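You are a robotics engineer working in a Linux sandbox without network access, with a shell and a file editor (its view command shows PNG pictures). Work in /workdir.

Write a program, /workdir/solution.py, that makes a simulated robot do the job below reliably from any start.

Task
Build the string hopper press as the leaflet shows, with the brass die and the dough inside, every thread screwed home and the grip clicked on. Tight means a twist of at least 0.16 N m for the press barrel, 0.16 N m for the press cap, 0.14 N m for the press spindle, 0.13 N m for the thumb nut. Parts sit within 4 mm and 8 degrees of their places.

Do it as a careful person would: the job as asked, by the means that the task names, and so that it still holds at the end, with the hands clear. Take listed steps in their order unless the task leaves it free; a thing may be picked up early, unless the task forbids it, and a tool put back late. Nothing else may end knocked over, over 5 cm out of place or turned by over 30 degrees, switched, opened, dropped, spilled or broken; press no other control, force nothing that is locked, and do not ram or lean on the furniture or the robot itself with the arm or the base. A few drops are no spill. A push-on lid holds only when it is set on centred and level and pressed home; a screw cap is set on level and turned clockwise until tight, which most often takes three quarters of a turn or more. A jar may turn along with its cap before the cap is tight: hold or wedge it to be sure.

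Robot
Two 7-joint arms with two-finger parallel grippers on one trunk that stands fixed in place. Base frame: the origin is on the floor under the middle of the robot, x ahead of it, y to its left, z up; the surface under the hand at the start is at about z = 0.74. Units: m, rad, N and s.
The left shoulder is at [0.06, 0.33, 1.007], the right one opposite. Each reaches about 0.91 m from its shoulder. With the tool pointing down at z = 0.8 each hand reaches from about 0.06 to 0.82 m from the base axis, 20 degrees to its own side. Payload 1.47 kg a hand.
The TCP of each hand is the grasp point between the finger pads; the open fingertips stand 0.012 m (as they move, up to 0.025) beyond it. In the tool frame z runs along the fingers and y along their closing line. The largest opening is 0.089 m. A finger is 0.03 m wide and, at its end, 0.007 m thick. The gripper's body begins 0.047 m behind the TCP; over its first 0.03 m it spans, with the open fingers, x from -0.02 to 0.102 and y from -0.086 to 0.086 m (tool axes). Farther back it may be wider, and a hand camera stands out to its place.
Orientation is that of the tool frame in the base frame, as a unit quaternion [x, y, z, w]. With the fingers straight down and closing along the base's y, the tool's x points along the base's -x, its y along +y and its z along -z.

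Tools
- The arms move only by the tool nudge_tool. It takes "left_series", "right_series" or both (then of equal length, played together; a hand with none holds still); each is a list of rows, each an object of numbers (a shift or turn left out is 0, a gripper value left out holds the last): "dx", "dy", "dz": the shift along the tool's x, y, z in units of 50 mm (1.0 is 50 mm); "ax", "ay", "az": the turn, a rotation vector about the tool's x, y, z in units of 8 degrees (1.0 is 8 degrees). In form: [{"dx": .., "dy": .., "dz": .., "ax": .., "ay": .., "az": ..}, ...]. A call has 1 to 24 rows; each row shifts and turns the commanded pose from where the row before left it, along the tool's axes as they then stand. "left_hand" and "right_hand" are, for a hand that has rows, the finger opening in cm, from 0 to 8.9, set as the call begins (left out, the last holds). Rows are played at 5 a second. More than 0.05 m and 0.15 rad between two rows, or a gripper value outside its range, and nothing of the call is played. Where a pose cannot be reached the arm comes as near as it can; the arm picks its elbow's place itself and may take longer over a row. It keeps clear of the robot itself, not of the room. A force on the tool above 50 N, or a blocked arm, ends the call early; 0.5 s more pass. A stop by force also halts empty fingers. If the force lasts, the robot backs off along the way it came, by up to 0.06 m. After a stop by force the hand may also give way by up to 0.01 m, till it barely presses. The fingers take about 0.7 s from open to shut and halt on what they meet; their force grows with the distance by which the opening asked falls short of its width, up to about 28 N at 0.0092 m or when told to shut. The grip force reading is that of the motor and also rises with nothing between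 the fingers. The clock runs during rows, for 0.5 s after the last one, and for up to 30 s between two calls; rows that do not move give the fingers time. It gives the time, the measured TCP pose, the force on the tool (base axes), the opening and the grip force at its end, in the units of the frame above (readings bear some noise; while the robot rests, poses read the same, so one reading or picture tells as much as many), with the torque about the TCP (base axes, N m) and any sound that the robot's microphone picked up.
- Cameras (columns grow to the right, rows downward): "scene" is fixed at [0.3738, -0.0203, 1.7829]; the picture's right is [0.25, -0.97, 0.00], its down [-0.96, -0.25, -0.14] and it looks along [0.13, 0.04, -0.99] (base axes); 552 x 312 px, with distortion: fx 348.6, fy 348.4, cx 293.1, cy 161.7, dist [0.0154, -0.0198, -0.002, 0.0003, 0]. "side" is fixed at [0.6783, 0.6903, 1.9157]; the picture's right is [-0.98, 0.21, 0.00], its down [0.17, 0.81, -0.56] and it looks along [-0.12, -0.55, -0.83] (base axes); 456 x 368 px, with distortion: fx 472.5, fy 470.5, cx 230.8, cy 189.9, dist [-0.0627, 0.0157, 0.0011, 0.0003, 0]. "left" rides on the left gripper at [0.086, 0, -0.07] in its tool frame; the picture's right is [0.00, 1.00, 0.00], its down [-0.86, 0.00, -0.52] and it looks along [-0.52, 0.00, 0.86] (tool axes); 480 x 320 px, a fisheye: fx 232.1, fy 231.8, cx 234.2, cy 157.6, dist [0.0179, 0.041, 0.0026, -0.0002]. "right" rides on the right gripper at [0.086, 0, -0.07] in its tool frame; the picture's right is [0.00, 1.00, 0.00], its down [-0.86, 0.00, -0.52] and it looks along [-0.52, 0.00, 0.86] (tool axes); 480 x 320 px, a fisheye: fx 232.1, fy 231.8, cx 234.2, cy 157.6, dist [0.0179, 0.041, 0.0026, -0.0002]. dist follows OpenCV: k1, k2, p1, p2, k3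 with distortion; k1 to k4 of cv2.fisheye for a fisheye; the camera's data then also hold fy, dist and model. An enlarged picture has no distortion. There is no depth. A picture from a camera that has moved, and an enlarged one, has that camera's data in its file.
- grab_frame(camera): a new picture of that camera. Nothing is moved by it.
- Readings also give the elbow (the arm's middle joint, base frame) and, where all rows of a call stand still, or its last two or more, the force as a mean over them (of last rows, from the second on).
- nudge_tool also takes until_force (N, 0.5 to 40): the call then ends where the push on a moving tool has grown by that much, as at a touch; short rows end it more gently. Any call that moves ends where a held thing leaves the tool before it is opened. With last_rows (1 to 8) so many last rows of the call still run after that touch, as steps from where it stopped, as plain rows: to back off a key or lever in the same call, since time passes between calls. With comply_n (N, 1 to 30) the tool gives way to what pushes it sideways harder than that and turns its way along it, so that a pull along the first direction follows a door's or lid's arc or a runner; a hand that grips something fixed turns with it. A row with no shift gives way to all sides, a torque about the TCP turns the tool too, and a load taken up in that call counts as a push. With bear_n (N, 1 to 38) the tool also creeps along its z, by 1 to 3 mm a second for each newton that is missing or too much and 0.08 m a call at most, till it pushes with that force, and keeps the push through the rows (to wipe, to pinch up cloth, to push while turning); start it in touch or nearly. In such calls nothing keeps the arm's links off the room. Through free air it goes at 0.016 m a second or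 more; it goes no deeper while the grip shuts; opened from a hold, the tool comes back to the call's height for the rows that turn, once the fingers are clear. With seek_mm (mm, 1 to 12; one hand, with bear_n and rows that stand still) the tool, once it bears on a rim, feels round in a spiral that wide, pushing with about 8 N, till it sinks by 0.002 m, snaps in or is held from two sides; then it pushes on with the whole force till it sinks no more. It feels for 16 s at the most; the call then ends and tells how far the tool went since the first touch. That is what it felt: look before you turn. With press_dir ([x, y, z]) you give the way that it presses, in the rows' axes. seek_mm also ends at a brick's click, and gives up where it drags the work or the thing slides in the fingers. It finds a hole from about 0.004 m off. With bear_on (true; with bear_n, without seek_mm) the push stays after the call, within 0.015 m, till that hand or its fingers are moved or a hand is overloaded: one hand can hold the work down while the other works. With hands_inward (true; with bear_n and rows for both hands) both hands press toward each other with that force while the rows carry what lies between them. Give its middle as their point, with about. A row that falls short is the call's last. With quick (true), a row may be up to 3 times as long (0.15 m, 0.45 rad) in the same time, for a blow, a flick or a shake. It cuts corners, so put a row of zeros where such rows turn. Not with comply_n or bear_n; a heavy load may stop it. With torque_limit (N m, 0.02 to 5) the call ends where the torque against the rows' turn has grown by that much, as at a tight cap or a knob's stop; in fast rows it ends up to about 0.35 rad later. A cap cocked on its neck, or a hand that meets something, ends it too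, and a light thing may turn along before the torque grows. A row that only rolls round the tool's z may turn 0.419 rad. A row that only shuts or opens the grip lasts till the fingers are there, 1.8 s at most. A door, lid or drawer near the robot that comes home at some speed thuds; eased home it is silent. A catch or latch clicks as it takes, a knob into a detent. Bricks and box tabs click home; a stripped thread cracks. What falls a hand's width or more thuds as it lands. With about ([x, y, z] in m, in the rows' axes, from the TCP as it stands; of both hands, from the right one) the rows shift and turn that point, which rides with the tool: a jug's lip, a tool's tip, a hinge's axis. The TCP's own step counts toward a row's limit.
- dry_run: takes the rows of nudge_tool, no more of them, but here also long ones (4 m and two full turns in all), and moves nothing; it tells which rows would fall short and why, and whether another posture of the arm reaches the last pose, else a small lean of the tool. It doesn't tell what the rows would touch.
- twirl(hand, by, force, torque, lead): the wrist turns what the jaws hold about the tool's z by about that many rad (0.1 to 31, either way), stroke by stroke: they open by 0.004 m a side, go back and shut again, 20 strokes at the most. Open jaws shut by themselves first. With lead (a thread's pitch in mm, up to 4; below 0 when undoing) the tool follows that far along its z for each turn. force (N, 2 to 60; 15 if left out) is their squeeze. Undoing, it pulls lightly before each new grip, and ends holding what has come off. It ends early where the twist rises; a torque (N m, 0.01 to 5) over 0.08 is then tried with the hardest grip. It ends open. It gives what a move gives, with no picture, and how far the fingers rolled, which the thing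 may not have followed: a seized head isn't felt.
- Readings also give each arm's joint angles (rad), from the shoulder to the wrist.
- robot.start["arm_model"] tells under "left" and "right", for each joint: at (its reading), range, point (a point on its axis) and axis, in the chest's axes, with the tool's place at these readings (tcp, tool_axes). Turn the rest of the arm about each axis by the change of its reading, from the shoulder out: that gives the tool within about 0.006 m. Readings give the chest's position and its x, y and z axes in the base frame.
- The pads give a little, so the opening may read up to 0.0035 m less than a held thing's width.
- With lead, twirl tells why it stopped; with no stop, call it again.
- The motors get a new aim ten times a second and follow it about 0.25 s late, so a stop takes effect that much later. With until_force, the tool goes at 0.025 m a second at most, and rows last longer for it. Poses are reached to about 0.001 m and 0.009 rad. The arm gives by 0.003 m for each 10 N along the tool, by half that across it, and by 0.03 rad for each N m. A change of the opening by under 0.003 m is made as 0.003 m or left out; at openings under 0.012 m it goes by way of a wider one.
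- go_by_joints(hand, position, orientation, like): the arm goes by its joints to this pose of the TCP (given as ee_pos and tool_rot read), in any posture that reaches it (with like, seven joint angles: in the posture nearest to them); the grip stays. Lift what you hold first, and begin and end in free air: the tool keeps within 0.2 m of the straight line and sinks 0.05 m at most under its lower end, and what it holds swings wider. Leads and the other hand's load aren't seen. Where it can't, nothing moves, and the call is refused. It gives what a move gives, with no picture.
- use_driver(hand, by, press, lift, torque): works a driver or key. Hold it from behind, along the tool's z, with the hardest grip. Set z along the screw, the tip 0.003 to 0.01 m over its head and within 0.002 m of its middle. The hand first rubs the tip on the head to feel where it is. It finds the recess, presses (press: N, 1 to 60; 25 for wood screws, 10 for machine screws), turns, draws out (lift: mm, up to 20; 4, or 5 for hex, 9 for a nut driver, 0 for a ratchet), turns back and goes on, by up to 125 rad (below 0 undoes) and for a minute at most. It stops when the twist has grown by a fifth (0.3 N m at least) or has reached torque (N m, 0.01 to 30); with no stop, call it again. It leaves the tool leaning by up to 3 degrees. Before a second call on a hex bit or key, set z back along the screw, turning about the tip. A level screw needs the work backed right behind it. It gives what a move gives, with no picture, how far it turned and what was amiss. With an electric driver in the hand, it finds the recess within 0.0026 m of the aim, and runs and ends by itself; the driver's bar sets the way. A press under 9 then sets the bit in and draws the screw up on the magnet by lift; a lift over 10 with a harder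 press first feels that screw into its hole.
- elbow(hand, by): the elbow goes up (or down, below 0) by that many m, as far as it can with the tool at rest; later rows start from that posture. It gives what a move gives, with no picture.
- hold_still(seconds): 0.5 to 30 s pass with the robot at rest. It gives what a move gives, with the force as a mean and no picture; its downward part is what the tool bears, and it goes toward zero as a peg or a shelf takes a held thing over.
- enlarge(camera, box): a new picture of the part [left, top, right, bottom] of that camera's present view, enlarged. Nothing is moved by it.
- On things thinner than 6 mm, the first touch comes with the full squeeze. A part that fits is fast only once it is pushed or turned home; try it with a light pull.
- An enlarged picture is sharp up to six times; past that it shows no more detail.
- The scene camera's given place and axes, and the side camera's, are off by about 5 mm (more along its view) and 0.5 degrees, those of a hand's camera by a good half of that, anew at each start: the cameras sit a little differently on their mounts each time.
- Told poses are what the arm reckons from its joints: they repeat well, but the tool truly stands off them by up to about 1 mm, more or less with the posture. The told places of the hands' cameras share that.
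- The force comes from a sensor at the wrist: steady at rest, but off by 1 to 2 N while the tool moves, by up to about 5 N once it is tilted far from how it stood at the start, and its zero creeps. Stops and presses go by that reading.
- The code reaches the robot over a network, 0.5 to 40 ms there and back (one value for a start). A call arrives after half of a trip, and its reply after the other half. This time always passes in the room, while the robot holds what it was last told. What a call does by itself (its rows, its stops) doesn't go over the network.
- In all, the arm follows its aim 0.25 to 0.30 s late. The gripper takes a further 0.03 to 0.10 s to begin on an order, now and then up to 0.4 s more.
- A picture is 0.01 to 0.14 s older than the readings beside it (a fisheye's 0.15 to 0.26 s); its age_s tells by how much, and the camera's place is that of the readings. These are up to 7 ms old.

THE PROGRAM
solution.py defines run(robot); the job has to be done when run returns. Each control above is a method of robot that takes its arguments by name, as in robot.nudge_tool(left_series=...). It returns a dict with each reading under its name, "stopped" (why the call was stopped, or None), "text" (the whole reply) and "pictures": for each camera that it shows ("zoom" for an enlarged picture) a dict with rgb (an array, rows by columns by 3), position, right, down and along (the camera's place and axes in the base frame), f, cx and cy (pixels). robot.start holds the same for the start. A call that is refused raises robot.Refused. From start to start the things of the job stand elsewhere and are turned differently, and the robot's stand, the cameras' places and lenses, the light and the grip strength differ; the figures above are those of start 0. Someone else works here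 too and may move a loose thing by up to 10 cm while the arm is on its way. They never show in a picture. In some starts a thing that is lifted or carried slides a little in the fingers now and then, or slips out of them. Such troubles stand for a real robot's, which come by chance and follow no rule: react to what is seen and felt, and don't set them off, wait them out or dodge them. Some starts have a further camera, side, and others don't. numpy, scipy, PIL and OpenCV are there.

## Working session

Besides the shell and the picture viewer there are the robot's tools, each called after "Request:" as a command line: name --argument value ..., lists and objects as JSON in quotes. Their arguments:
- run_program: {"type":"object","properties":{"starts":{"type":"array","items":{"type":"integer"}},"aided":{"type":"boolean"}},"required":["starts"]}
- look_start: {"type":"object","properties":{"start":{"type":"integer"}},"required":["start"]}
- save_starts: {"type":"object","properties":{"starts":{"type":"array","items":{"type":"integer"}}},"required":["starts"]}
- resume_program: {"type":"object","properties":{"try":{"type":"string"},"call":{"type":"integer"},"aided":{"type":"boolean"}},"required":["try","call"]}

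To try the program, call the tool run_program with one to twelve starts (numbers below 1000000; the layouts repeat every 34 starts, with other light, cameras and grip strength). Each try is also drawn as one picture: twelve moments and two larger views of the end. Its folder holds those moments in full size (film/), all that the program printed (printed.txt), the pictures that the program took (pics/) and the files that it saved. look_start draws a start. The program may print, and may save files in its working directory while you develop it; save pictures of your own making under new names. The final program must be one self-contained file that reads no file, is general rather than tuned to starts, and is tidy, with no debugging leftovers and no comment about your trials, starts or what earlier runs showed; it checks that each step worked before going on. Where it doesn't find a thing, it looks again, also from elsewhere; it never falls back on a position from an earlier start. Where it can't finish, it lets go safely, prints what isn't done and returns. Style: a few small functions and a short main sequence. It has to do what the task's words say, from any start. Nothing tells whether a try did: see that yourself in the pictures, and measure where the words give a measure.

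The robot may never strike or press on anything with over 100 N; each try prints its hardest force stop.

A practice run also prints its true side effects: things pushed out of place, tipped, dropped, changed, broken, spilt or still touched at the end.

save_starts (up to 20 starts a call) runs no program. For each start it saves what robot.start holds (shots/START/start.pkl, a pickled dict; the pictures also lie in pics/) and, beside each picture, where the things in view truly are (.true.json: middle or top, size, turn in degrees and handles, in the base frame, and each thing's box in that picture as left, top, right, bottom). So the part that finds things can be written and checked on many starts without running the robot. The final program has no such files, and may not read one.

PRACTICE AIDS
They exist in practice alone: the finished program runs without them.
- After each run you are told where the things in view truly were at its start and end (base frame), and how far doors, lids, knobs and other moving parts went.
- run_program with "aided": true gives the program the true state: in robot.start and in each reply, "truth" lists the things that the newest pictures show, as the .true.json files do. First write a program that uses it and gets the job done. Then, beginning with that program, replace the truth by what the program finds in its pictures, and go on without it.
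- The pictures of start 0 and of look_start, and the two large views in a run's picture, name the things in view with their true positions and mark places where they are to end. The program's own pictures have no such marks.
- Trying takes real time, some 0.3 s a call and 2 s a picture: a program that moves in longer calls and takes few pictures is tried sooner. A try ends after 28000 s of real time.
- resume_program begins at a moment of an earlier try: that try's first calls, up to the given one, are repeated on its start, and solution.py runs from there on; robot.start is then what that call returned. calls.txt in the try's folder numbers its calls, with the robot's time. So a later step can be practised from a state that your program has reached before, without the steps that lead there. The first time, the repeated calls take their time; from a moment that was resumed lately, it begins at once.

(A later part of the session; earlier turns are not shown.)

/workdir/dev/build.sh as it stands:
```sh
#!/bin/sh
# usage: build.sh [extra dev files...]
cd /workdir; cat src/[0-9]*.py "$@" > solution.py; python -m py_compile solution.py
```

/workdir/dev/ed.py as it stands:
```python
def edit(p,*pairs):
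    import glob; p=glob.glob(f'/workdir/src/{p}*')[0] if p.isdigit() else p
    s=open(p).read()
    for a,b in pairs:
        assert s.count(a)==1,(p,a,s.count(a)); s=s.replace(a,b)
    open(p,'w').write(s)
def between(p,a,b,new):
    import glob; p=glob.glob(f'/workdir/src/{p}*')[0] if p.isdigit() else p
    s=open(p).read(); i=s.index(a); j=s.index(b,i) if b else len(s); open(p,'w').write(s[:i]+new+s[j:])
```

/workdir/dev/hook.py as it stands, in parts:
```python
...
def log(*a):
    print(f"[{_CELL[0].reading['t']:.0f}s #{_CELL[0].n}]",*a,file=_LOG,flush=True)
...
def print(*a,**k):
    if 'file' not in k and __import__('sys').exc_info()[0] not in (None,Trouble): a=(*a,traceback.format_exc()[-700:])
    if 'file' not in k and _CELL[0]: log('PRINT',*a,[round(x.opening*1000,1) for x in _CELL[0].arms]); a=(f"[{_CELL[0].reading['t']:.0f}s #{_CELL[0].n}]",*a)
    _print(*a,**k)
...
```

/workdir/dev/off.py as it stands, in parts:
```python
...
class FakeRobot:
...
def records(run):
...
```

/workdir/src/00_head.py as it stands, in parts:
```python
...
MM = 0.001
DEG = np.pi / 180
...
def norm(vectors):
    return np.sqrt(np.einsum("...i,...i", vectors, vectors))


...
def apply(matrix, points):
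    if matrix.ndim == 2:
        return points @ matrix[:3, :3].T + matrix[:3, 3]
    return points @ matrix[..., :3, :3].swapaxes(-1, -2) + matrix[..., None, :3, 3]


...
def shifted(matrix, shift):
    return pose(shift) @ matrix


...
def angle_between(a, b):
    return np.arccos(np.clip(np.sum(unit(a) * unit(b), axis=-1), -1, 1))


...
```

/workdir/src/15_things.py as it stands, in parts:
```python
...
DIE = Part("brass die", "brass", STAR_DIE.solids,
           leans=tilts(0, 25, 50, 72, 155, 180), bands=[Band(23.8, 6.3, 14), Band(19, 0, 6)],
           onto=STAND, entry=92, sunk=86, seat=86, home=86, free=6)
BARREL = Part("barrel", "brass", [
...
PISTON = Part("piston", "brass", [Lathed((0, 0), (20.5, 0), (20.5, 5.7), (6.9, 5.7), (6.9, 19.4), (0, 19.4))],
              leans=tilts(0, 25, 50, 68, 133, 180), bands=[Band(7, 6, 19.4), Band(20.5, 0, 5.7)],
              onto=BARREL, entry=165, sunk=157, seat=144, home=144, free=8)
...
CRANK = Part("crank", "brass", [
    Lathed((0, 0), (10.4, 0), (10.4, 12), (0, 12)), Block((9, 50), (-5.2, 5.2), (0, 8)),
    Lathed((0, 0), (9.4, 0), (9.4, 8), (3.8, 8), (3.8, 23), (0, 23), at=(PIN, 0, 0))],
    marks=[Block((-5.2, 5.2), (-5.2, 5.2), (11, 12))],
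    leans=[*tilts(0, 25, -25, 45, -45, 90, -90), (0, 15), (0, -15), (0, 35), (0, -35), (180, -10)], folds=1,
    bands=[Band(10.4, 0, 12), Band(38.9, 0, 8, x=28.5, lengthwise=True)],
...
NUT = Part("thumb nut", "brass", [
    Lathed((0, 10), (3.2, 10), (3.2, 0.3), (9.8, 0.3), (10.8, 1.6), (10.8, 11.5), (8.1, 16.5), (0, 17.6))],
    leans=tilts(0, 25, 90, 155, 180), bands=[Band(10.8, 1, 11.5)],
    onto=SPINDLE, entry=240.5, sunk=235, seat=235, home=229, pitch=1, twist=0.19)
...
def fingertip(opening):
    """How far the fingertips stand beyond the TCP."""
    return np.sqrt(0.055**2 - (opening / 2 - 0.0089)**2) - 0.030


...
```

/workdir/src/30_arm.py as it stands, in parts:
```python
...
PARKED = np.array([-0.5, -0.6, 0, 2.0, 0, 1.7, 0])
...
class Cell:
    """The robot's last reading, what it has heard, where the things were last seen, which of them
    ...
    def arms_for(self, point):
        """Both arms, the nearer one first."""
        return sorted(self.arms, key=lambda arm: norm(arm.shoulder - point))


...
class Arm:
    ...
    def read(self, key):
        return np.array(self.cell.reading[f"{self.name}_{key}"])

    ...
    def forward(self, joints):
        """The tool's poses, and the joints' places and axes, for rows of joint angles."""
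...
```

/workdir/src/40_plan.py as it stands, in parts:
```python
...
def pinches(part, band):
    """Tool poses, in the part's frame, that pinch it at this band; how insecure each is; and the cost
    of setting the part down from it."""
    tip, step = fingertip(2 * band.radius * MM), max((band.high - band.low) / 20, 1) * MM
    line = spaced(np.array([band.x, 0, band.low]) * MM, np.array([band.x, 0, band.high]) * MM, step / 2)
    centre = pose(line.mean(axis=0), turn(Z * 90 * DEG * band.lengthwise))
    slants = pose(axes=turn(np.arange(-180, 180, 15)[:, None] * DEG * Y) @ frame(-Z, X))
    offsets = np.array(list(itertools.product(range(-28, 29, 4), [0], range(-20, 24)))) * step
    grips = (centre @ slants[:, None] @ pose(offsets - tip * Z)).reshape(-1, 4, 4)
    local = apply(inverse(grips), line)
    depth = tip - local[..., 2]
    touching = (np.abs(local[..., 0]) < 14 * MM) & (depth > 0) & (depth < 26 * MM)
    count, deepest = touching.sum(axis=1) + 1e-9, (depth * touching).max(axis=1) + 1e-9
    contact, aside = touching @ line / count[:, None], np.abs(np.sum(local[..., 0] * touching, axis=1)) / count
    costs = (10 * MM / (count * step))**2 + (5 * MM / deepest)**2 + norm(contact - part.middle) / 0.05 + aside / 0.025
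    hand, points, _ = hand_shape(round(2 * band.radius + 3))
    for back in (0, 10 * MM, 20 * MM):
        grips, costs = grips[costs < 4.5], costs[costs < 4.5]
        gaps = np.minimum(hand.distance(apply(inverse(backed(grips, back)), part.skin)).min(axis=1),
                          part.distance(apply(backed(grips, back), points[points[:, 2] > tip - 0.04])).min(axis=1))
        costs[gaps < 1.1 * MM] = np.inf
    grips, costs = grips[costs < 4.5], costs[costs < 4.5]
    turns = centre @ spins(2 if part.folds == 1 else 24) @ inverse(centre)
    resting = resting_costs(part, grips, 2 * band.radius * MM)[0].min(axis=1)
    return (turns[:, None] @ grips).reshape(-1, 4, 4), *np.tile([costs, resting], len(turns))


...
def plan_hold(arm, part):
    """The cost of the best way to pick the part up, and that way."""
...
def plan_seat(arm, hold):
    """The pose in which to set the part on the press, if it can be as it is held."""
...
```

```bash
cd /workdir; grep -h -E "ODD|refused|end " runs/043_*/log.txt | cut -c1-250; sed -n 1,62p runs/043_start70/log.txt | cut -c1-220; sed -n 85,105p runs/043_start70/calls.txt
```

```text
[1486s #601] end splits 2 MB 596 ['brass die', 'barrel', 'dough', 'piston', 'cap', 'spindle', 'crank', 'thumb nut', 'grip']
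[1192s #459] end splits 2 MB 591 ['brass die', 'barrel', 'dough', 'piston', 'cap', 'spindle', 'crank', 'thumb nut', 'grip']
[1268s #486] end splits 3 MB 588 ['brass die', 'barrel', 'dough', 'piston', 'cap', 'spindle', 'crank', 'thumb nut', 'grip']
[1140s #447] end splits 3 MB 602 ['brass die', 'barrel', 'dough', 'piston', 'cap', 'spindle', 'crank', 'thumb nut', 'grip']
[1136s #457] end splits 3 MB 591 ['brass die', 'barrel', 'dough', 'piston', 'cap', 'spindle', 'crank', 'thumb nut', 'grip']
[1152s #579] end splits 0 MB 377 []
[1163s #474] end splits 1 MB 589 ['brass die', 'barrel', 'dough', 'piston', 'cap', 'spindle', 'crank', 'thumb nut', 'grip']
[15s #11] find_stand 0.12@[ 887. -143.] 0.13@[ 886. -157.] 0.29@[ 671. -595.] 1.04@[657. -12.] 1.04@[657. -12.] 1.04@[657. -12.]ERR [ 2.3 -1.3  0. ] cpu 1
[15s #11] find_stand 0.12@[ 887. -143.] 0.13@[ 886. -157.] 0.29@[ 671. -594.] 1.07@[657. -12.] 1.07@[657. -12.] 1.07@[657. -12.]ERR [ 2.3 -1.3  0. ] cpu 1
[35s #26]   fit calibrate stand 1.53 moved [-2.   1.3 -0. ] turned [ 0. -0. -0.] ERR [ 0.3  0.  -0. ]
[56s #42]   fit calibrate stand 1.52 moved [-0.1 -0.9  0.1] turned [-0. -0.  0.] ERR [ 0.2 -0.9  0.1]
[56s #42] recognise s die 0.91 [ 0.6 -0.4  2.3]; arrel 0.93 [ 1.  -1.1  2.5]; dough 0.90 [ 0.5 -1.5  2. ]; iston 1.03 [ 0.9 -1.1  3. ]; cap 1.10 [ 0.5  0.  -0.9]; indle 0.80 [ 1.3 -0.9  2.1]; crank 0.84 [2.3 0.7 0.6]; b 
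[79s #43] plan_hold right stand cost 1.8 w 49/61 lean 0 slant 0 tip [ 0. -0. 81.] cpu 2
[85s #47]   fit approach stand 1.17 moved [ 0.1  1.1 -0. ] turned [0.1 0.  0. ] ERR [0.3 0.2 0. ]
[89s #50] grasp right w 48.4 f 27.6 cpu 0
[102s #59]   seen stand [1.03] [608.  -27.7 750.2] tilt 0.0 yaw -3 moved [-0.4 -1.3  0.1] ERR [0.  0.3 0.2]
[102s #59] mount brass die
[113s #66]   seen brass die [0.37, 0.28, 0.24, 0.2, -0.01, -0.13, 0.28, 0.38, 0.41, 0.35, 0.28, 0.28, 0.27] [578.2 120.5 751.1] tilt 0.2 yaw -0 moved [-1.4 -2.  -1.2] ERR [-25.8  35.5   1.1]
[113s #66] PRINT Trouble: the brass die is not where it was [88.8, 88.4]
[113s #66] clear_hands
[121s #68] survey
[130s #78] find_stand 1.03@[609. -28.] 1.03@[609. -28.] 1.03@[609. -28.] 1.03@[609. -28.]ERR [0.7 0.2 0.2] cpu 1
[130s #78] recognise s die 0.81 [3.3 0.4 9.3]; arrel 0.94 [ 1.  -0.3  2. ]; dough 0.92 [1.3 1.1 4.4]; iston 1.04 [0.6 0.6 1.1]; cap 1.07 [0.5 0.5 1.8]; indle 0.83 [1.  0.2 1.1]; crank 1.03 [ 1.2 -2.   3.9]; b nut 0.91 [ 
[130s #78] mount brass die
[159s #86]   seen brass die [0.72, 0.98, 0.76, 0.96, 0.57, 0.72, 0.77, 0.97, 0.98, 0.98, 0.76, 0.76, 0.76] [604.   84.7 749.9] tilt 0.4 yaw 0 moved [-3.4 -0.6 -9.4] ERR [-0.  -0.3 -0.1]
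[159s #86] plan_hold left brass die cost 1.6 w 48/60 lean 0 slant 0 tip [-0.  -0.   7.1] cpu 6
[159s #86] plan_seat left [608.  -27.7 836.2] tilt 0.0 yaw -30 cpu 0
[172s #91]   fit approach brass die 0.90 moved [ 0.2  0.2 -0.1] turned [ 0.1  0.1 -0. ] ERR [ 0.2 -0.  -0.2]
[177s #94] grasp left w 47.6 f 27.4 cpu 0
[178s #95] plan_seat left [608.  -27.7 836.2] tilt 0.0 yaw -30 cpu 0
[178s #95] set_on left
[182s #99]   fit measure_load brass die 0.78 moved [-0.3 -0.3 -6.4] turned [-1.2  0.2  0. ] ERR [-0.1 -1.2 -0.4] truth tilt 1
[182s #100]   fit measure_press stand 1.36 moved [-0.3 -0.5 -0. ] turned [-0. -0.  0.] ERR [-0.3 -0.2  0.2]
[184s #101]   stop nudge_tool stopped in row 3 (left hand): the held thing left the tool; the commanded pose is now the measured one
[184s #101] PRINT Trouble: stopped in row 3 (left hand): the held thing left the tool; the commanded pose is now the measured one [0.0, 88.4]
[184s #101] clear_hands
[187s #102]    ['heard: thud, thud']
[190s #103] survey
[204s #113] find_stand 1.02@[609. -28.] 1.02@[609. -28.] 1.02@[609. -28.] 1.02@[609. -28.]ERR [0.8 0.3 0.2] cpu 1
[204s #113] recognise s die 0.58 [537.8 295.3 691.3]; arrel 0.94 [ 0.8 -0.4  1.3]; dough 0.91 [ 0.4 -0.3  0.7]; iston 1.03 [0.4 0.5 1. ]; cap 1.11 [ 0.3  0.6 -1.7]; indle 0.82 [1.2 0.1 0.4]; crank 1.02 [ 1.3 -0.8  1.1]; 
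[235s #123] recognise s die 0.07 [537.3 293.6 687.5]; r die 0.88  FOUND ['star die'] cpu 3
[248s #130] recognise s die 0.05 [539.2 294.1 686.2]; r die 0.89  FOUND ['star die'] cpu 4
[263s #140] recognise s die 0.07 [538.8 293.7 685.1]; r die 0.89  FOUND ['star die'] cpu 5
[276s #147] recognise s die 0.07 [538.8 293.7 685.1]; r die 0.89  FOUND ['star die'] cpu 6
[276s #147] mount brass die
[288s #153]   seen brass die [0.55, 0.6] [607.3 -28.2 843.2] tilt 168.0 yaw 2 moved [ 1.1  0.  -6.8] ERR [506.8 112.8 767.4]
[288s #153]   upright brass die 0.72 [607.8 -27.9 829. ] tilt 0.1 yaw -0 ERR [505.8 113.1 767. ]
[288s #153] PRINT Trouble: the brass die is not where it was [87.6, 88.4]
[288s #153] clear_hands
[291s #154] survey
[302s #164] find_stand 1.03@[609. -28.] 1.03@[609. -28.] 1.03@[609. -28.] 1.03@[609. -28.]ERR [0.6 0.2 0.2] cpu 1
[302s #164] recognise s die 0.60 [538.9 295.2 693.9]; arrel 0.94 [ 0.9 -0.4  1.1]; dough 0.91 [0.2 1.3 4.3]; iston 1.04 [ 0.4  0.5 -0.1]; cap 1.13 [ 0.3  0.6 -0.3]; indle 0.82 [ 1.8 -0.1 -0.4]; crank 1.03 [-0.3  0.  -1.1
[332s #174] recognise s die 0.02 [539.1 294.6 687.9]; r die 0.88  FOUND ['star die'] cpu 3
[344s #181] recognise s die 0.07 [539.5 294.2 686.4]; r die 0.89  FOUND ['star die'] cpu 4
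[359s #191] recognise s die 0.00 [539.  294.6 687.2]; r die 0.89  FOUND ['star die'] cpu 5
[372s #198] recognise s die 0.00 [539.  294.6 687.2]; r die 0.89  FOUND ['star die'] cpu 6
[372s #198] mount brass die
[384s #204]   seen brass die [0.58, 0.55] [609.  -28.1 829.7] tilt 8.8 yaw -4 moved [ 1.5 -0.9 -6.5] ERR [507.3 111.9 767.6]
[384s #204]   upright brass die 0.72 [608.1 -27.3 828.9] tilt 0.0 yaw -5 ERR [506.1 113.7 766.9]
[384s #204] PRINT Trouble: the brass die is not where it was [87.6, 88.4]
[384s #204] clear_hands
[386s #205] survey
[400s #215] find_stand 1.01@[609. -28.] 1.01@[609. -28.] 1.01@[609. -28.] 1.01@[609. -28.]ERR [0.7 0.2 0.2] cpu 1
[400s #215] recognise s die 0.59 [539.  294.7 695. ]; arrel 0.94 [ 0.6 -0.5  1.1]; dough 0.92 [0.4 1.  4.6]; iston 1.03 [0.2 0.3 0.6]; cap 1.09 [0.5 0.8 1.5]; indle 0.82 [ 0.9 -0.3  0.4]; crank 1.04 [ 0.2  0.1 -1.9]; b n
[432s #225] recognise s die 0.07 [539.2 294.2 689.1]; r die 0.88  FOUND ['star die'] cpu 3
[443s #232] recognise s die 0.06 [539.3 295.2 688.7]; r die 0.89  FOUND ['star die'] cpu 5
[461s #242] recognise s die 0.06 [533.2 296.5 688.2]; r die 0.89  FOUND ['star die'] cpu 6
[474s #249] recognise s die 0.04 [533.6 296.4 687.3]; r die 0.89  FOUND ['star die'] cpu 6
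[474s #249] mount brass die
85 158.9 s nudge_tool
86 159.0 s enlarge
87 168.0 s nudge_tool
88 170.4 s go_by_joints
89 171.3 s go_by_joints
90 172.1 s nudge_tool
91 172.1 s enlarge
92 173.0 s nudge_tool
93 175.1 s nudge_tool
94 176.8 s nudge_tool
95 178.4 s nudge_tool
96 179.6 s go_by_joints
97 180.8 s go_by_joints
98 181.5 s nudge_tool
99 181.6 s enlarge
100 183.3 s enlarge
101 184.3 s nudge_tool
102 187.1 s nudge_tool
103 190.1 s go_by_joints
104 193.0 s go_by_joints
105 195.2 s nudge_tool
```

View /workdir/runs/043_start70/film.png

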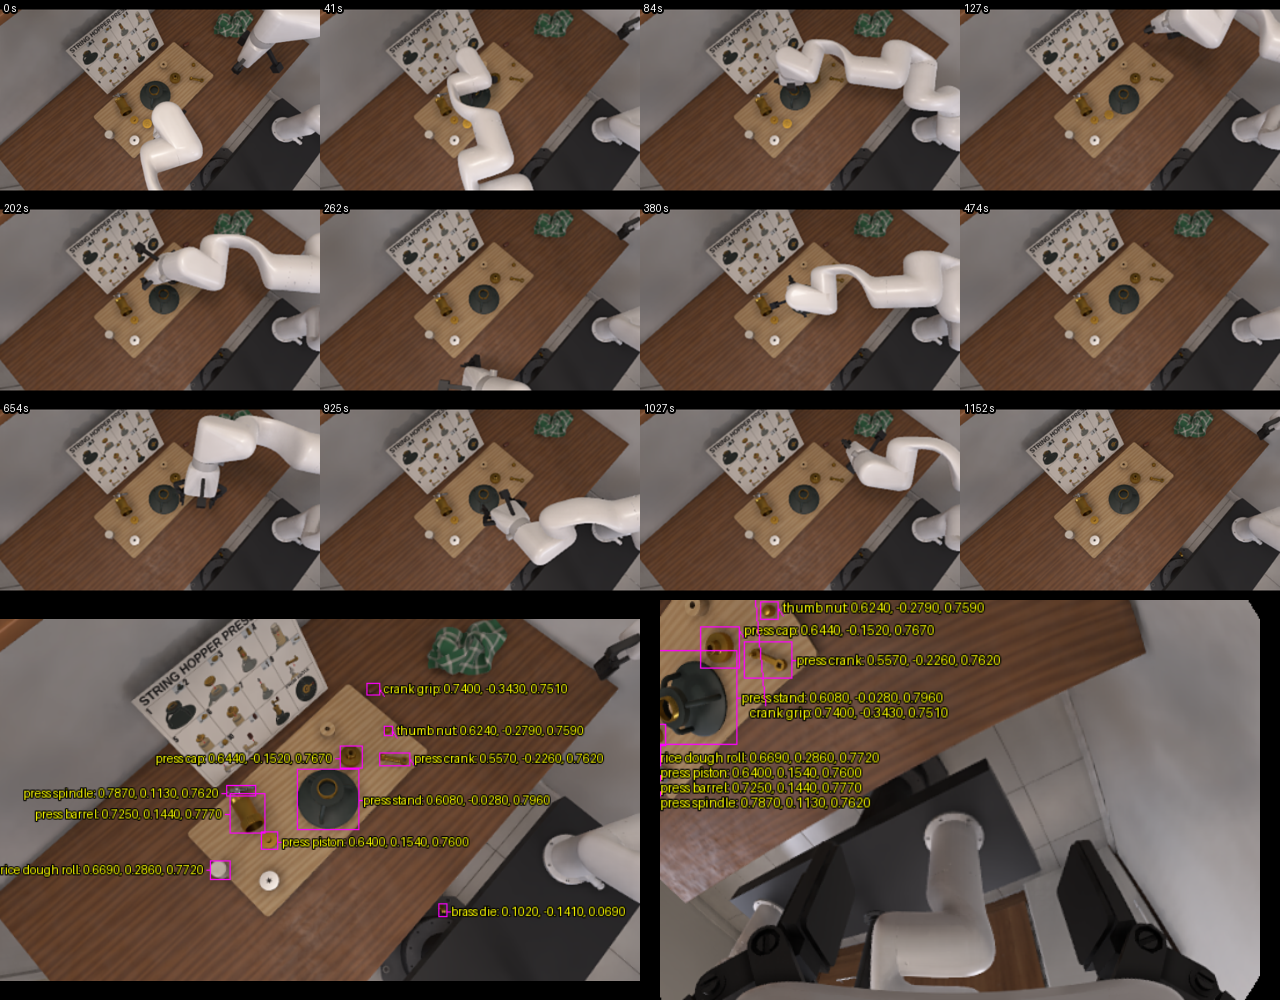

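```bash
cd /workdir && python - <<'E'
import glob,re
for f in sorted(glob.glob('runs/0[34]*_start*/log.txt')):
    L=open(f).read().splitlines(); part=None; tg=0; tip=''; ev=[]
    for i,l in enumerate(L):
        m=re.match(r'\[(\d+)s #(\d+)\] +(.*)',l)
        if not m: continue
        t,n,s=int(m[1]),m[2],m[3]
        if s.startswith('plan_hold') and 'tip' in s: part=re.match(r'plan_hold \w+ (.*) cost',s)[1]; tip=s[s.index('lean'):s.index('cpu')]
        if s.startswith('grasp'): tg=t; ng=int(n)
        if s.startswith('fit measure_load'):
            v=[float(x) for x in re.search(r'moved \[(.*?)\]',s)[1].split()]; r=[float(x) for x in re.search(r'turned \[(.*?)\]',s)[1].split()]
            if abs(v[2])>3 or max(map(abs,r))>7: ev.append(f'   slide {part} +{t-tg}s {v} {r} {tip}')
        if 'PRINT' in s and ('left the tool' in s or 'slipped' in s): ev.append(f'   FALL {part} +{t-tg}s call+{int(n)-ng} {tip}')
    if ev: print(f[5:-8]); print('\n'.join(ev))
E
```

```text
030_start25
   FALL grip +4s call+2 lean 28 slant 60 tip [-0.  -0.9 17. ] 
030_start33
   slide cap +4s [0.9, 0.2, -3.9] [-0.3, -0.1, -0.0] lean 0 slant 0 tip [-0.   0.  20.2] 
   FALL grip +4s call+2 lean 13 slant 75 tip [ 0.3 -3.6  4.1] 
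031_start13
   FALL cap +1s call+1 lean 0 slant 0 tip [ 0.   0.  20.2] 
031_start15
   slide spindle +54s [-0.0, -1.5, -4.5] [-1.6, -0.5, -0.0] lean 21 slant 60 tip [-2.2  0.7 40. ] 
031_start20
   FALL dough +3s call+2 lean 0 slant 0 tip [ 0.  0. 22.] 
   FALL dough +3s call+2 lean 15 slant 75 tip [ 0.1  5.8 36.2] 
   slide piston +5s [-1.1, -0.6, -4.2] [-1.2, 2.2, 0.0] lean 15 slant 15 tip [11.   5.  13.9] 
035_start26
   FALL spindle +2s call+1 lean 24 slant 60 tip [-7.7 -0.2 78.2] 
   FALL thumb nut +2s call+1 lean 1 slant 0 tip [0.  0.  4.2] 
035_start41
   FALL stand +8s call+3 lean 0 slant 0 tip [-0. -0. 81.] 
035_start43
   slide spindle +8s [-0.4, -0.8, -3.8] [1.8, -1.1, -0.0] lean 20 slant 60 tip [-0.6 -2.2 40. ] 
   FALL crank +5s call+3 lean 0 slant 0 tip [0. 0. 4.] 
036_start36
   FALL dough +35s call+13 lean 0 slant 0 tip [-0.  0. 22.] 
036_start38
   FALL dough +4s call+2 lean 0 slant 0 tip [ 0.  0. 22.] 
036_start40
   slide barrel +8s [-0.2, -0.1, -4.8] [-0.5, -0.7, 0.0] lean 34 slant 60 tip [ 0.1 -4.3 39.4] 
038_start53
   FALL dough +1s call+1 lean 0 slant 0 tip [ 0. -0. 22.] 
   slide piston +7s [-0.1, -0.9, -3.4] [-1.9, -0.1, -0.0] lean 0 slant 0 tip [-0.  -0.   9.7] 
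   FALL grip +1s call+1 lean 20 slant 75 tip [-0.2 -0.9 17.2] 
038_start79
   FALL spindle +2s call+1 lean 39 slant 120 tip [-0.2 -0.2 55.4] 
039_start57
   slide piston +5s [0.4, 0.7, -4.0] [0.5, -0.3, -0.0] lean 0 slant 0 tip [0.  0.  9.7] 
   slide spindle +7s [1.3, -1.3, -3.5] [0.6, 0.8, 0.1] lean 15 slant 75 tip [-5.  -5.  60.7] 
039_start60
   slide barrel +9s [-0.9, -1.0, -0.4] [8.6, -7.4, 0.1] lean 37 slant 60 tip [-1.2 -4.1 39.4] 
039_start62
   slide piston +4s [-0.1, 0.0, -5.3] [-0.2, 0.0, -0.0] lean 0 slant 0 tip [-3.2  2.4  9.7] 
043_start53
   FALL barrel +4s call+3 lean 0 slant 0 tip [ 0.   0.  28.9] 
   slide barrel +43s [-0.1, 0.2, -4.0] [1.9, 1.9, -0.0] lean 23 slant 45 tip [ 2.3 10.2 45.1] 
   slide spindle +44s [0.3, -0.2, -5.4] [-0.1, -0.4, 0.1] lean 20 slant 60 tip [-6.2 -2.4 51.4] 
   FALL thumb nut +1s call+1 lean 0 slant 0 tip [-0.  -0.   3.2] 
043_start67
   FALL brass die +1s call+1 lean 0 slant 0 tip [0.  0.  7.1] 
043_start70
   slide brass die +5s [-0.3, -0.3, -6.4] [-1.2, 0.2, 0.0] lean 0 slant 0 tip [-0.  -0.   7.1] 
   FALL brass die +7s call+7 lean 0 slant 0 tip [-0.  -0.   7.1] 
043_start71
   slide barrel +45s [0.4, -0.5, -7.4] [0.6, 0.8, 0.0] lean 0 slant 0 tip [-0.  -0.  28.9] 
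```

```bash
cd /workdir && export OMP_NUM_THREADS=1 OPENBLAS_NUM_THREADS=1 && grep -h -A8 "plan_hold.*brass die" runs/0[34]*/log.txt | grep -E "lower|seek" | awk '{print $3,$4,$5,$6,$7,$8,$9,$10}' | head -70 | cut -c1-70 | column -c 200; grep -h "plan_hold" runs/0[34]*/log.txt | sed 's/.*plan_hold [a-z]* //' | grep -E "^(brass|thumb|crank|piston)" | sed 's/cost [0-9.]*//; s/cpu.*//' | sort | uniq -c | sort -k2,2 -k1,1nr | awk '$1>0' | head -70; cat dev/t18.py | head -40
```

```text
     15 brass die  w 48/60 lean 0 slant 0 tip [0.  0.  7.1] 
     14 brass die  w 48/60 lean 0 slant 0 tip [-0.  -0.   7.1] 
     11 brass die  w 48/60 lean 0 slant 0 tip [ 0.  -0.   7.1] 
      7 brass die  w 48/60 lean 0 slant 0 tip [-0.   0.   7.1] 
      4 brass die none 
      3 brass die  w 48/60 lean 1 slant 0 tip [0.  0.  7.1] 
      1 brass die  w 48/60 lean 1 slant 0 tip [-0.  -0.   7.1] 
      1 brass die  w 48/60 lean 23 slant 0 tip [-0.   0.   7.1] 
      1 brass die  w 48/60 lean 7 slant 15 tip [  3.9 -11.5  11.3] 
      1 brass die  w 48/60 lean 7 slant 15 tip [ -0.6 -12.1  11.3] 
     23 crank  w 21/33 lean 0 slant 0 tip [0. 0. 4.] 
      9 crank  w 21/33 lean 0 slant 0 tip [0. 0. 3.] 
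      5 crank  w 21/33 lean 1 slant 0 tip [0. 0. 4.] 
      2 crank  w 21/33 lean 4 slant 15 tip [-8.2  0.   6.1] 
      2 crank  w 21/33 lean 8 slant 0 tip [0. 0. 3.] 
      1 crank  w 21/33 lean 0 slant 0 tip [ 8. -0.  4.] 
      1 crank  w 21/33 lean 0 slant 0 tip [-4.  0.  2.] 
      1 crank  w 21/33 lean 0 slant 0 tip [-8.  0.  3.] 
      1 crank  w 21/33 lean 0 slant 0 tip [12.  0.  3.] 
      1 crank  w 21/33 lean 0 slant 0 tip [12. -0.  3.] 
      1 crank  w 21/33 lean 1 slant 0 tip [-4.  0.  2.] 
      1 crank  w 21/33 lean 1 slant 0 tip [-8.  0.  3.] 
      1 crank  w 21/33 lean 1 slant 0 tip [0. 0. 3.] 
      1 crank  w 21/33 lean 15 slant 15 tip [-3.9  0.   7. ] 
      1 crank  w 21/33 lean 20 slant 0 tip [0. 0. 3.] 
      1 crank  w 78/88 lean 30 slant 0 tip [28.5  8.   2. ] 
      1 crank  w 78/88 lean 31 slant 0 tip [28.5 12.   2. ] 
     10 piston  w 14/26 lean 0 slant 0 tip [ 0.  -0.   9.7] 
      9 piston  w 14/26 lean 0 slant 0 tip [-0.   0.   9.7] 
      7 piston  w 14/26 lean 0 slant 0 tip [0.  0.  9.7] 
      6 piston  w 14/26 lean 0 slant 0 tip [-0.  -0.   9.7] 
      1 piston  w 14/26 lean 0 slant 0 tip [ 1.6 -3.7  9.7] 
      1 piston  w 14/26 lean 0 slant 0 tip [-10.5   5.9   9.7] 
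      1 piston  w 14/26 lean 0 slant 0 tip [-3.   2.7  9.7] 
      1 piston  w 14/26 lean 0 slant 0 tip [-3.2  2.4  9.7] 
      1 piston  w 14/26 lean 0 slant 0 tip [-3.5  2.   9.7] 
      1 piston  w 14/26 lean 0 slant 0 tip [-3.6  1.8  9.7] 
      1 piston  w 14/26 lean 0 slant 0 tip [-6.4  4.8  9.7] 
      1 piston  w 14/26 lean 15 slant 15 tip [ 3.6  7.1 13.8] 
      1 piston  w 14/26 lean 15 slant 15 tip [ 6.4 -4.8 13.8] 
      1 piston  w 14/26 lean 15 slant 15 tip [ 6.7  4.4 13.8] 
      1 piston  w 14/26 lean 15 slant 15 tip [ 8.   0.3 13.8] 
      1 piston  w 14/26 lean 15 slant 15 tip [ 9.8 -7.1 13.9] 
      1 piston  w 14/26 lean 15 slant 15 tip [-7.9 -0.8 13.8] 
      1 piston  w 14/26 lean 15 slant 15 tip [10.9  5.2 13.9] 
      1 piston  w 14/26 lean 15 slant 15 tip [11.   5.  13.9] 
      1 piston  w 14/26 lean 15 slant 15 tip [11.1 -4.8 13.9] 
      1 piston  w 14/26 lean 15 slant 15 tip [11.8 -2.7 13.9] 
      1 piston  w 14/26 lean 30 slant 30 tip [  4.  -10.6  17. ] 
      1 piston  w 14/26 lean 30 slant 30 tip [  5.5 -10.   17. ] 
      1 piston  w 14/26 lean 30 slant 30 tip [ 6.7  9.2 17. ] 
      1 piston  w 14/26 lean 30 slant 30 tip [11.  -2.8 17. ] 
     11 thumb nut  w 22/34 lean 0 slant 0 tip [ 0.  -0.   4.2] 
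      8 thumb nut  w 22/34 lean 0 slant 0 tip [-0.  -0.   4.2] 
      8 thumb nut  w 22/34 lean 0 slant 0 tip [0.  0.  4.2] 
      5 thumb nut  w 22/34 lean 1 slant 0 tip [-0.  -0.   4.2] 
      4 thumb nut  w 22/34 lean 0 slant 0 tip [-0.   0.   4.2] 
      4 thumb nut  w 22/34 lean 1 slant 0 tip [ 0.  -0.   4.2] 
      2 thumb nut  w 22/34 lean 0 slant 0 tip [-0.  -0.   3.2] 
      2 thumb nut  w 22/34 lean 0 slant 0 tip [0.  0.  3.2] 
      2 thumb nut  w 22/34 lean 16 slant 75 tip [ 2.5 -3.1 13.5] 
      1 thumb nut  w 22/34 lean 0 slant 0 tip [ 3.9 -0.7  4.2] 
      1 thumb nut  w 22/34 lean 0 slant 0 tip [-0.5 -4.   4.2] 
      1 thumb nut  w 22/34 lean 0 slant 0 tip [-1.  -3.9  4.2] 
      1 thumb nut  w 22/34 lean 0 slant 0 tip [-3.6 -1.7  4.2] 
      1 thumb nut  w 22/34 lean 1 slant 0 tip [-0.   0.   3.2] 
      1 thumb nut  w 22/34 lean 1 slant 0 tip [-0.   0.   4.2] 
      1 thumb nut  w 22/34 lean 1 slant 0 tip [-0.  -0.   3.2] 
      1 thumb nut  w 22/34 lean 1 slant 0 tip [-0.4 -8.   4.2] 
      1 thumb nut  w 22/34 lean 1 slant 0 tip [-2.3 -3.3  4.2] 
import sys; sys.path.insert(0,'/workdir/dev')
from off import *
np.set_printoptions(precision=0)
cell=Cell(FakeRobot(11))
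def setj(a,j):
    cell.reading[a.name+'_joint angles']=j; t=a.forward(j[None])[0][0]; cell.reading[a.name+'_ee_pos']=t[:3,3]; cell.reading[a.name+'_tool_rot']=Rotation.from_matrix(t[:3,:3]).as_quat()
for a in cell.arms: setj(a,PARKED)
rng=np.random.default_rng(int(sys.argv[1])); t0=time.time()
while time.time()-t0<float(sys.argv[2]):
    bx=rng.choice([0.663,0.713]); board=pose([bx,0,TABLE_TOP]); stand=np.array([max(0.6,bx-0.08),-0.02 if bx<0.7 else -0.08,BOARD_TOP])
    P=cell.places={TABLE:pose(TABLE_TOP*Z),BOARD:board,SOCKET:board,WALLS:pose(board[:3,3]),LEAFLET:pose([bx+0.183,0,TABLE_TOP],turn(Y*31*DEG)),STAND:pose(stand),LEGS:pose(stand)}
    part=SPINDLE
    for p in PARTS[:PARTS.index(part)]: P[p]=seats(cell,p)[0][2 if p is CRANK else 0]@pose((p.home-p.sunk)*MM*Z)
    while True:
        spot=np.array([rng.uniform(bx+0.06,bx+0.15),stand[1]+rng.uniform(-0.05,0.05),BOARD_TOP])
        rests={SPINDLE:[0],GRIP:[0,2,2,2],DOUGH:[0,2],PISTON:[0,0,4,5],CAP:[0,0,5],CRANK:[0,0,5,11],NUT:[0,0,2,4]}[part]; k=rng.choice(rests)
        where=part.resting(turn(Z*rng.uniform(0,7))@part.rests[k],np.r_[spot[:2],floor(P,spot)])
        if distance_to(cell.all_but(TABLE,BOARD),apply(where,part.skin)).min()>3*MM: break
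    P[part]=where; res='NONE'
    for arm in cell.arms_for(spot):
        cost,h=plan_hold(arm,part)
        if h: res=f'{arm.name} {cost:.1f}'; break
    print(json.dumps([part.name,list(part.leans[k]),float(bx),(spot-stand)[:2].round(3).tolist(),res]),flush=True)bash: column: command not found
```

```bash
cd /workdir && export OMP_NUM_THREADS=1 OPENBLAS_NUM_THREADS=1 && python - <<'E'
import sys; sys.path.insert(0,'dev')
from ed import *
edit('15',("entry=92, sunk=86, seat=86, home=86, free=6)","entry=92, sunk=88, seat=86, home=86, free=2.5)"))
edit('40',("""    costs = (10 * MM / (count * step))**2 + (5 * MM / deepest)**2 + norm(contact - part.middle) / 0.05 + aside / 0.025
""","""    shallow = (5 * MM / deepest)**2 + np.clip(10 * MM - deepest, 0, 3 * MM) / (4 * MM)
    costs = (10 * MM / (count * step))**2 + shallow + norm(contact - part.middle) / 0.05 + aside / 0.025
"""))
s=open('src/40_plan.py').read().replace("costs < 4.5","costs < 5"); open('src/40_plan.py','w').write(s)
E
cat > dev/t24.py <<'E'
import sys; sys.path.insert(0,'/workdir/dev')
from off import *
np.set_printoptions(precision=1)
cell=Cell(FakeRobot(11))
def setj(a,j):
    cell.reading[a.name+'_joint angles']=j; t=a.forward(j[None])[0][0]; cell.reading[a.name+'_ee_pos']=t[:3,3]; cell.reading[a.name+'_tool_rot']=Rotation.from_matrix(t[:3,:3]).as_quat()
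for a in cell.arms: setj(a,PARKED)
for run in sys.argv[1:]:
  done=set()
  for r in records(run):
    p=r['thing']
    if r['tag']=='inspect' and p in (DIE,NUT,CRANK,PISTON) and r['score']>0.55 and r['where'][2,3]<0.8 and p not in done:
        done.add(p); cell.places=dict(r['places']); cell.places[p]=r['where']; arm=cell.arms_for(r['where'][:3,3])[0]
        cost,h=plan_hold(arm,p)
        if not h: print(run,p.name,'none'); continue
        g=h.grip; print(run,p.name,f"{cost:.1f} slant {angle_between(g[:3,2],-Z)/DEG:.0f} tip {apply(g,fingertip(h.width)*Z)*1000}",[plan_seat(arm,h._replace(grip=shifted(g,d*MM*Z))) is not None for d in (-1,0,1)],flush=True)
E
timeout 570 python dev/t24.py 043_start66 043_start67 043_start68 043_start69 043_start70 043_start71 039_start57 039_start58 039_start59 039_start60 039_start61 039_start62
```

```text
043_start66 brass die 1.6 slant 0 tip [0.  0.  4.2] [True, True, True]
043_start66 piston 2.4 slant 15 tip [ 9.5 -7.5 13.9] [True, True, True]
043_start66 crank 2.9 slant 15 tip [-12.6   0.    5.2] [True, True, True]
043_start66 thumb nut 2.7 slant 0 tip [-1.9 -3.5  3.2] [True, True, True]
043_start67 brass die 1.6 slant 0 tip [0.  0.  4.2] [True, True, True]
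043_start67 piston 1.5 slant 0 tip [-2.2  3.3  9.7] [True, True, True]
043_start67 crank 3.4 slant 0 tip [0. 0. 3.] [True, True, True]
043_start67 thumb nut 2.1 slant 0 tip [ 0.  -0.   3.2] [True, True, True]
043_start68 brass die 1.5 slant 0 tip [ 0.  -0.   4.2] [True, True, True]
043_start68 piston 1.2 slant 0 tip [-0.   0.   9.7] [True, True, True]
043_start68 crank 2.5 slant 0 tip [0. 0. 3.] [True, True, True]
043_start68 thumb nut 2.2 slant 0 tip [-0.  -0.   3.2] [True, True, True]
043_start69 brass die 1.6 slant 0 tip [-0.   0.   4.2] [True, True, True]
043_start69 piston 1.2 slant 0 tip [ 0.  -0.   9.7] [True, True, True]
043_start69 crank 2.6 slant 0 tip [0. 0. 3.] [True, True, True]
043_start69 thumb nut 2.5 slant 0 tip [-0.  -0.   3.2] [True, True, True]
043_start70 brass die 1.5 slant 0 tip [-0.  -0.   4.2] [True, True, True]
043_start71 brass die 1.5 slant 0 tip [-0.   0.   4.2] [True, True, True]
043_start71 piston 1.2 slant 0 tip [-0.   0.   9.7] [True, True, True]
043_start71 crank 2.5 slant 0 tip [0. 0. 3.] [True, True, True]
043_start71 thumb nut 2.3 slant 0 tip [ 0.  -0.   3.2] [True, True, True]
039_start57 brass die 1.4 slant 0 tip [ 0.  -0.   4.2] [True, True, True]
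039_start57 piston 1.2 slant 0 tip [0.  0.  9.7] [True, True, True]
039_start57 crank 2.4 slant 0 tip [0. 0. 2.] [True, True, True]
039_start57 thumb nut 2.7 slant 0 tip [-3.6 -1.7  3.2] [True, True, True]
039_start58 brass die 1.5 slant 0 tip [0.  0.  4.2] [True, True, True]
039_start58 piston 1.2 slant 0 tip [-0.   0.   9.7] [True, True, True]
039_start58 crank 2.6 slant 0 tip [0. 0. 3.] [True, True, True]
039_start58 thumb nut 2.6 slant 0 tip [-0.  -0.   4.2] [True, True, True]
039_start59 brass die 1.5 slant 0 tip [0.  0.  4.2] [True, True, True]
039_start59 piston 2.6 slant 15 tip [ 2.5 11.8 13.9] [True, True, True]
039_start59 crank 5.9 slant 0 tip [28.5 12.   2. ] [True, True, True]
039_start59 thumb nut 2.5 slant 0 tip [-0.  -0.   3.2] [True, True, True]
039_start60 brass die 1.5 slant 0 tip [0.  0.  4.2] [True, True, True]
039_start60 piston 1.7 slant 0 tip [-3.5  2.   9.7] [True, True, True]
039_start60 crank 2.9 slant 0 tip [12. -0.  3.] [True, True, True]
039_start60 thumb nut 2.3 slant 0 tip [ 0.  -0.   3.2] [True, True, True]
039_start61 brass die 1.5 slant 0 tip [-0.  -0.   4.2] [True, True, True]
039_start61 piston 1.2 slant 0 tip [0.  0.  9.7] [True, True, True]
039_start61 crank 2.6 slant 0 tip [0. 0. 3.] [True, True, True]
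039_start61 thumb nut 2.2 slant 0 tip [ 0.  -0.   3.2] [True, True, True]
039_start62 brass die 1.5 slant 0 tip [-0.  -0.   4.2] [True, True, True]
039_start62 piston 1.7 slant 0 tip [-4.   0.5  9.7] [True, True, True]
039_start62 crank 2.7 slant 0 tip [0. 0. 3.] [True, True, True]
039_start62 thumb nut 2.3 slant 0 tip [ 0.  -0.   3.2] [True, True, True]
```

```bash
cd /workdir && sh dev/build.sh dev/hook.py
```

```text
(no output)
```

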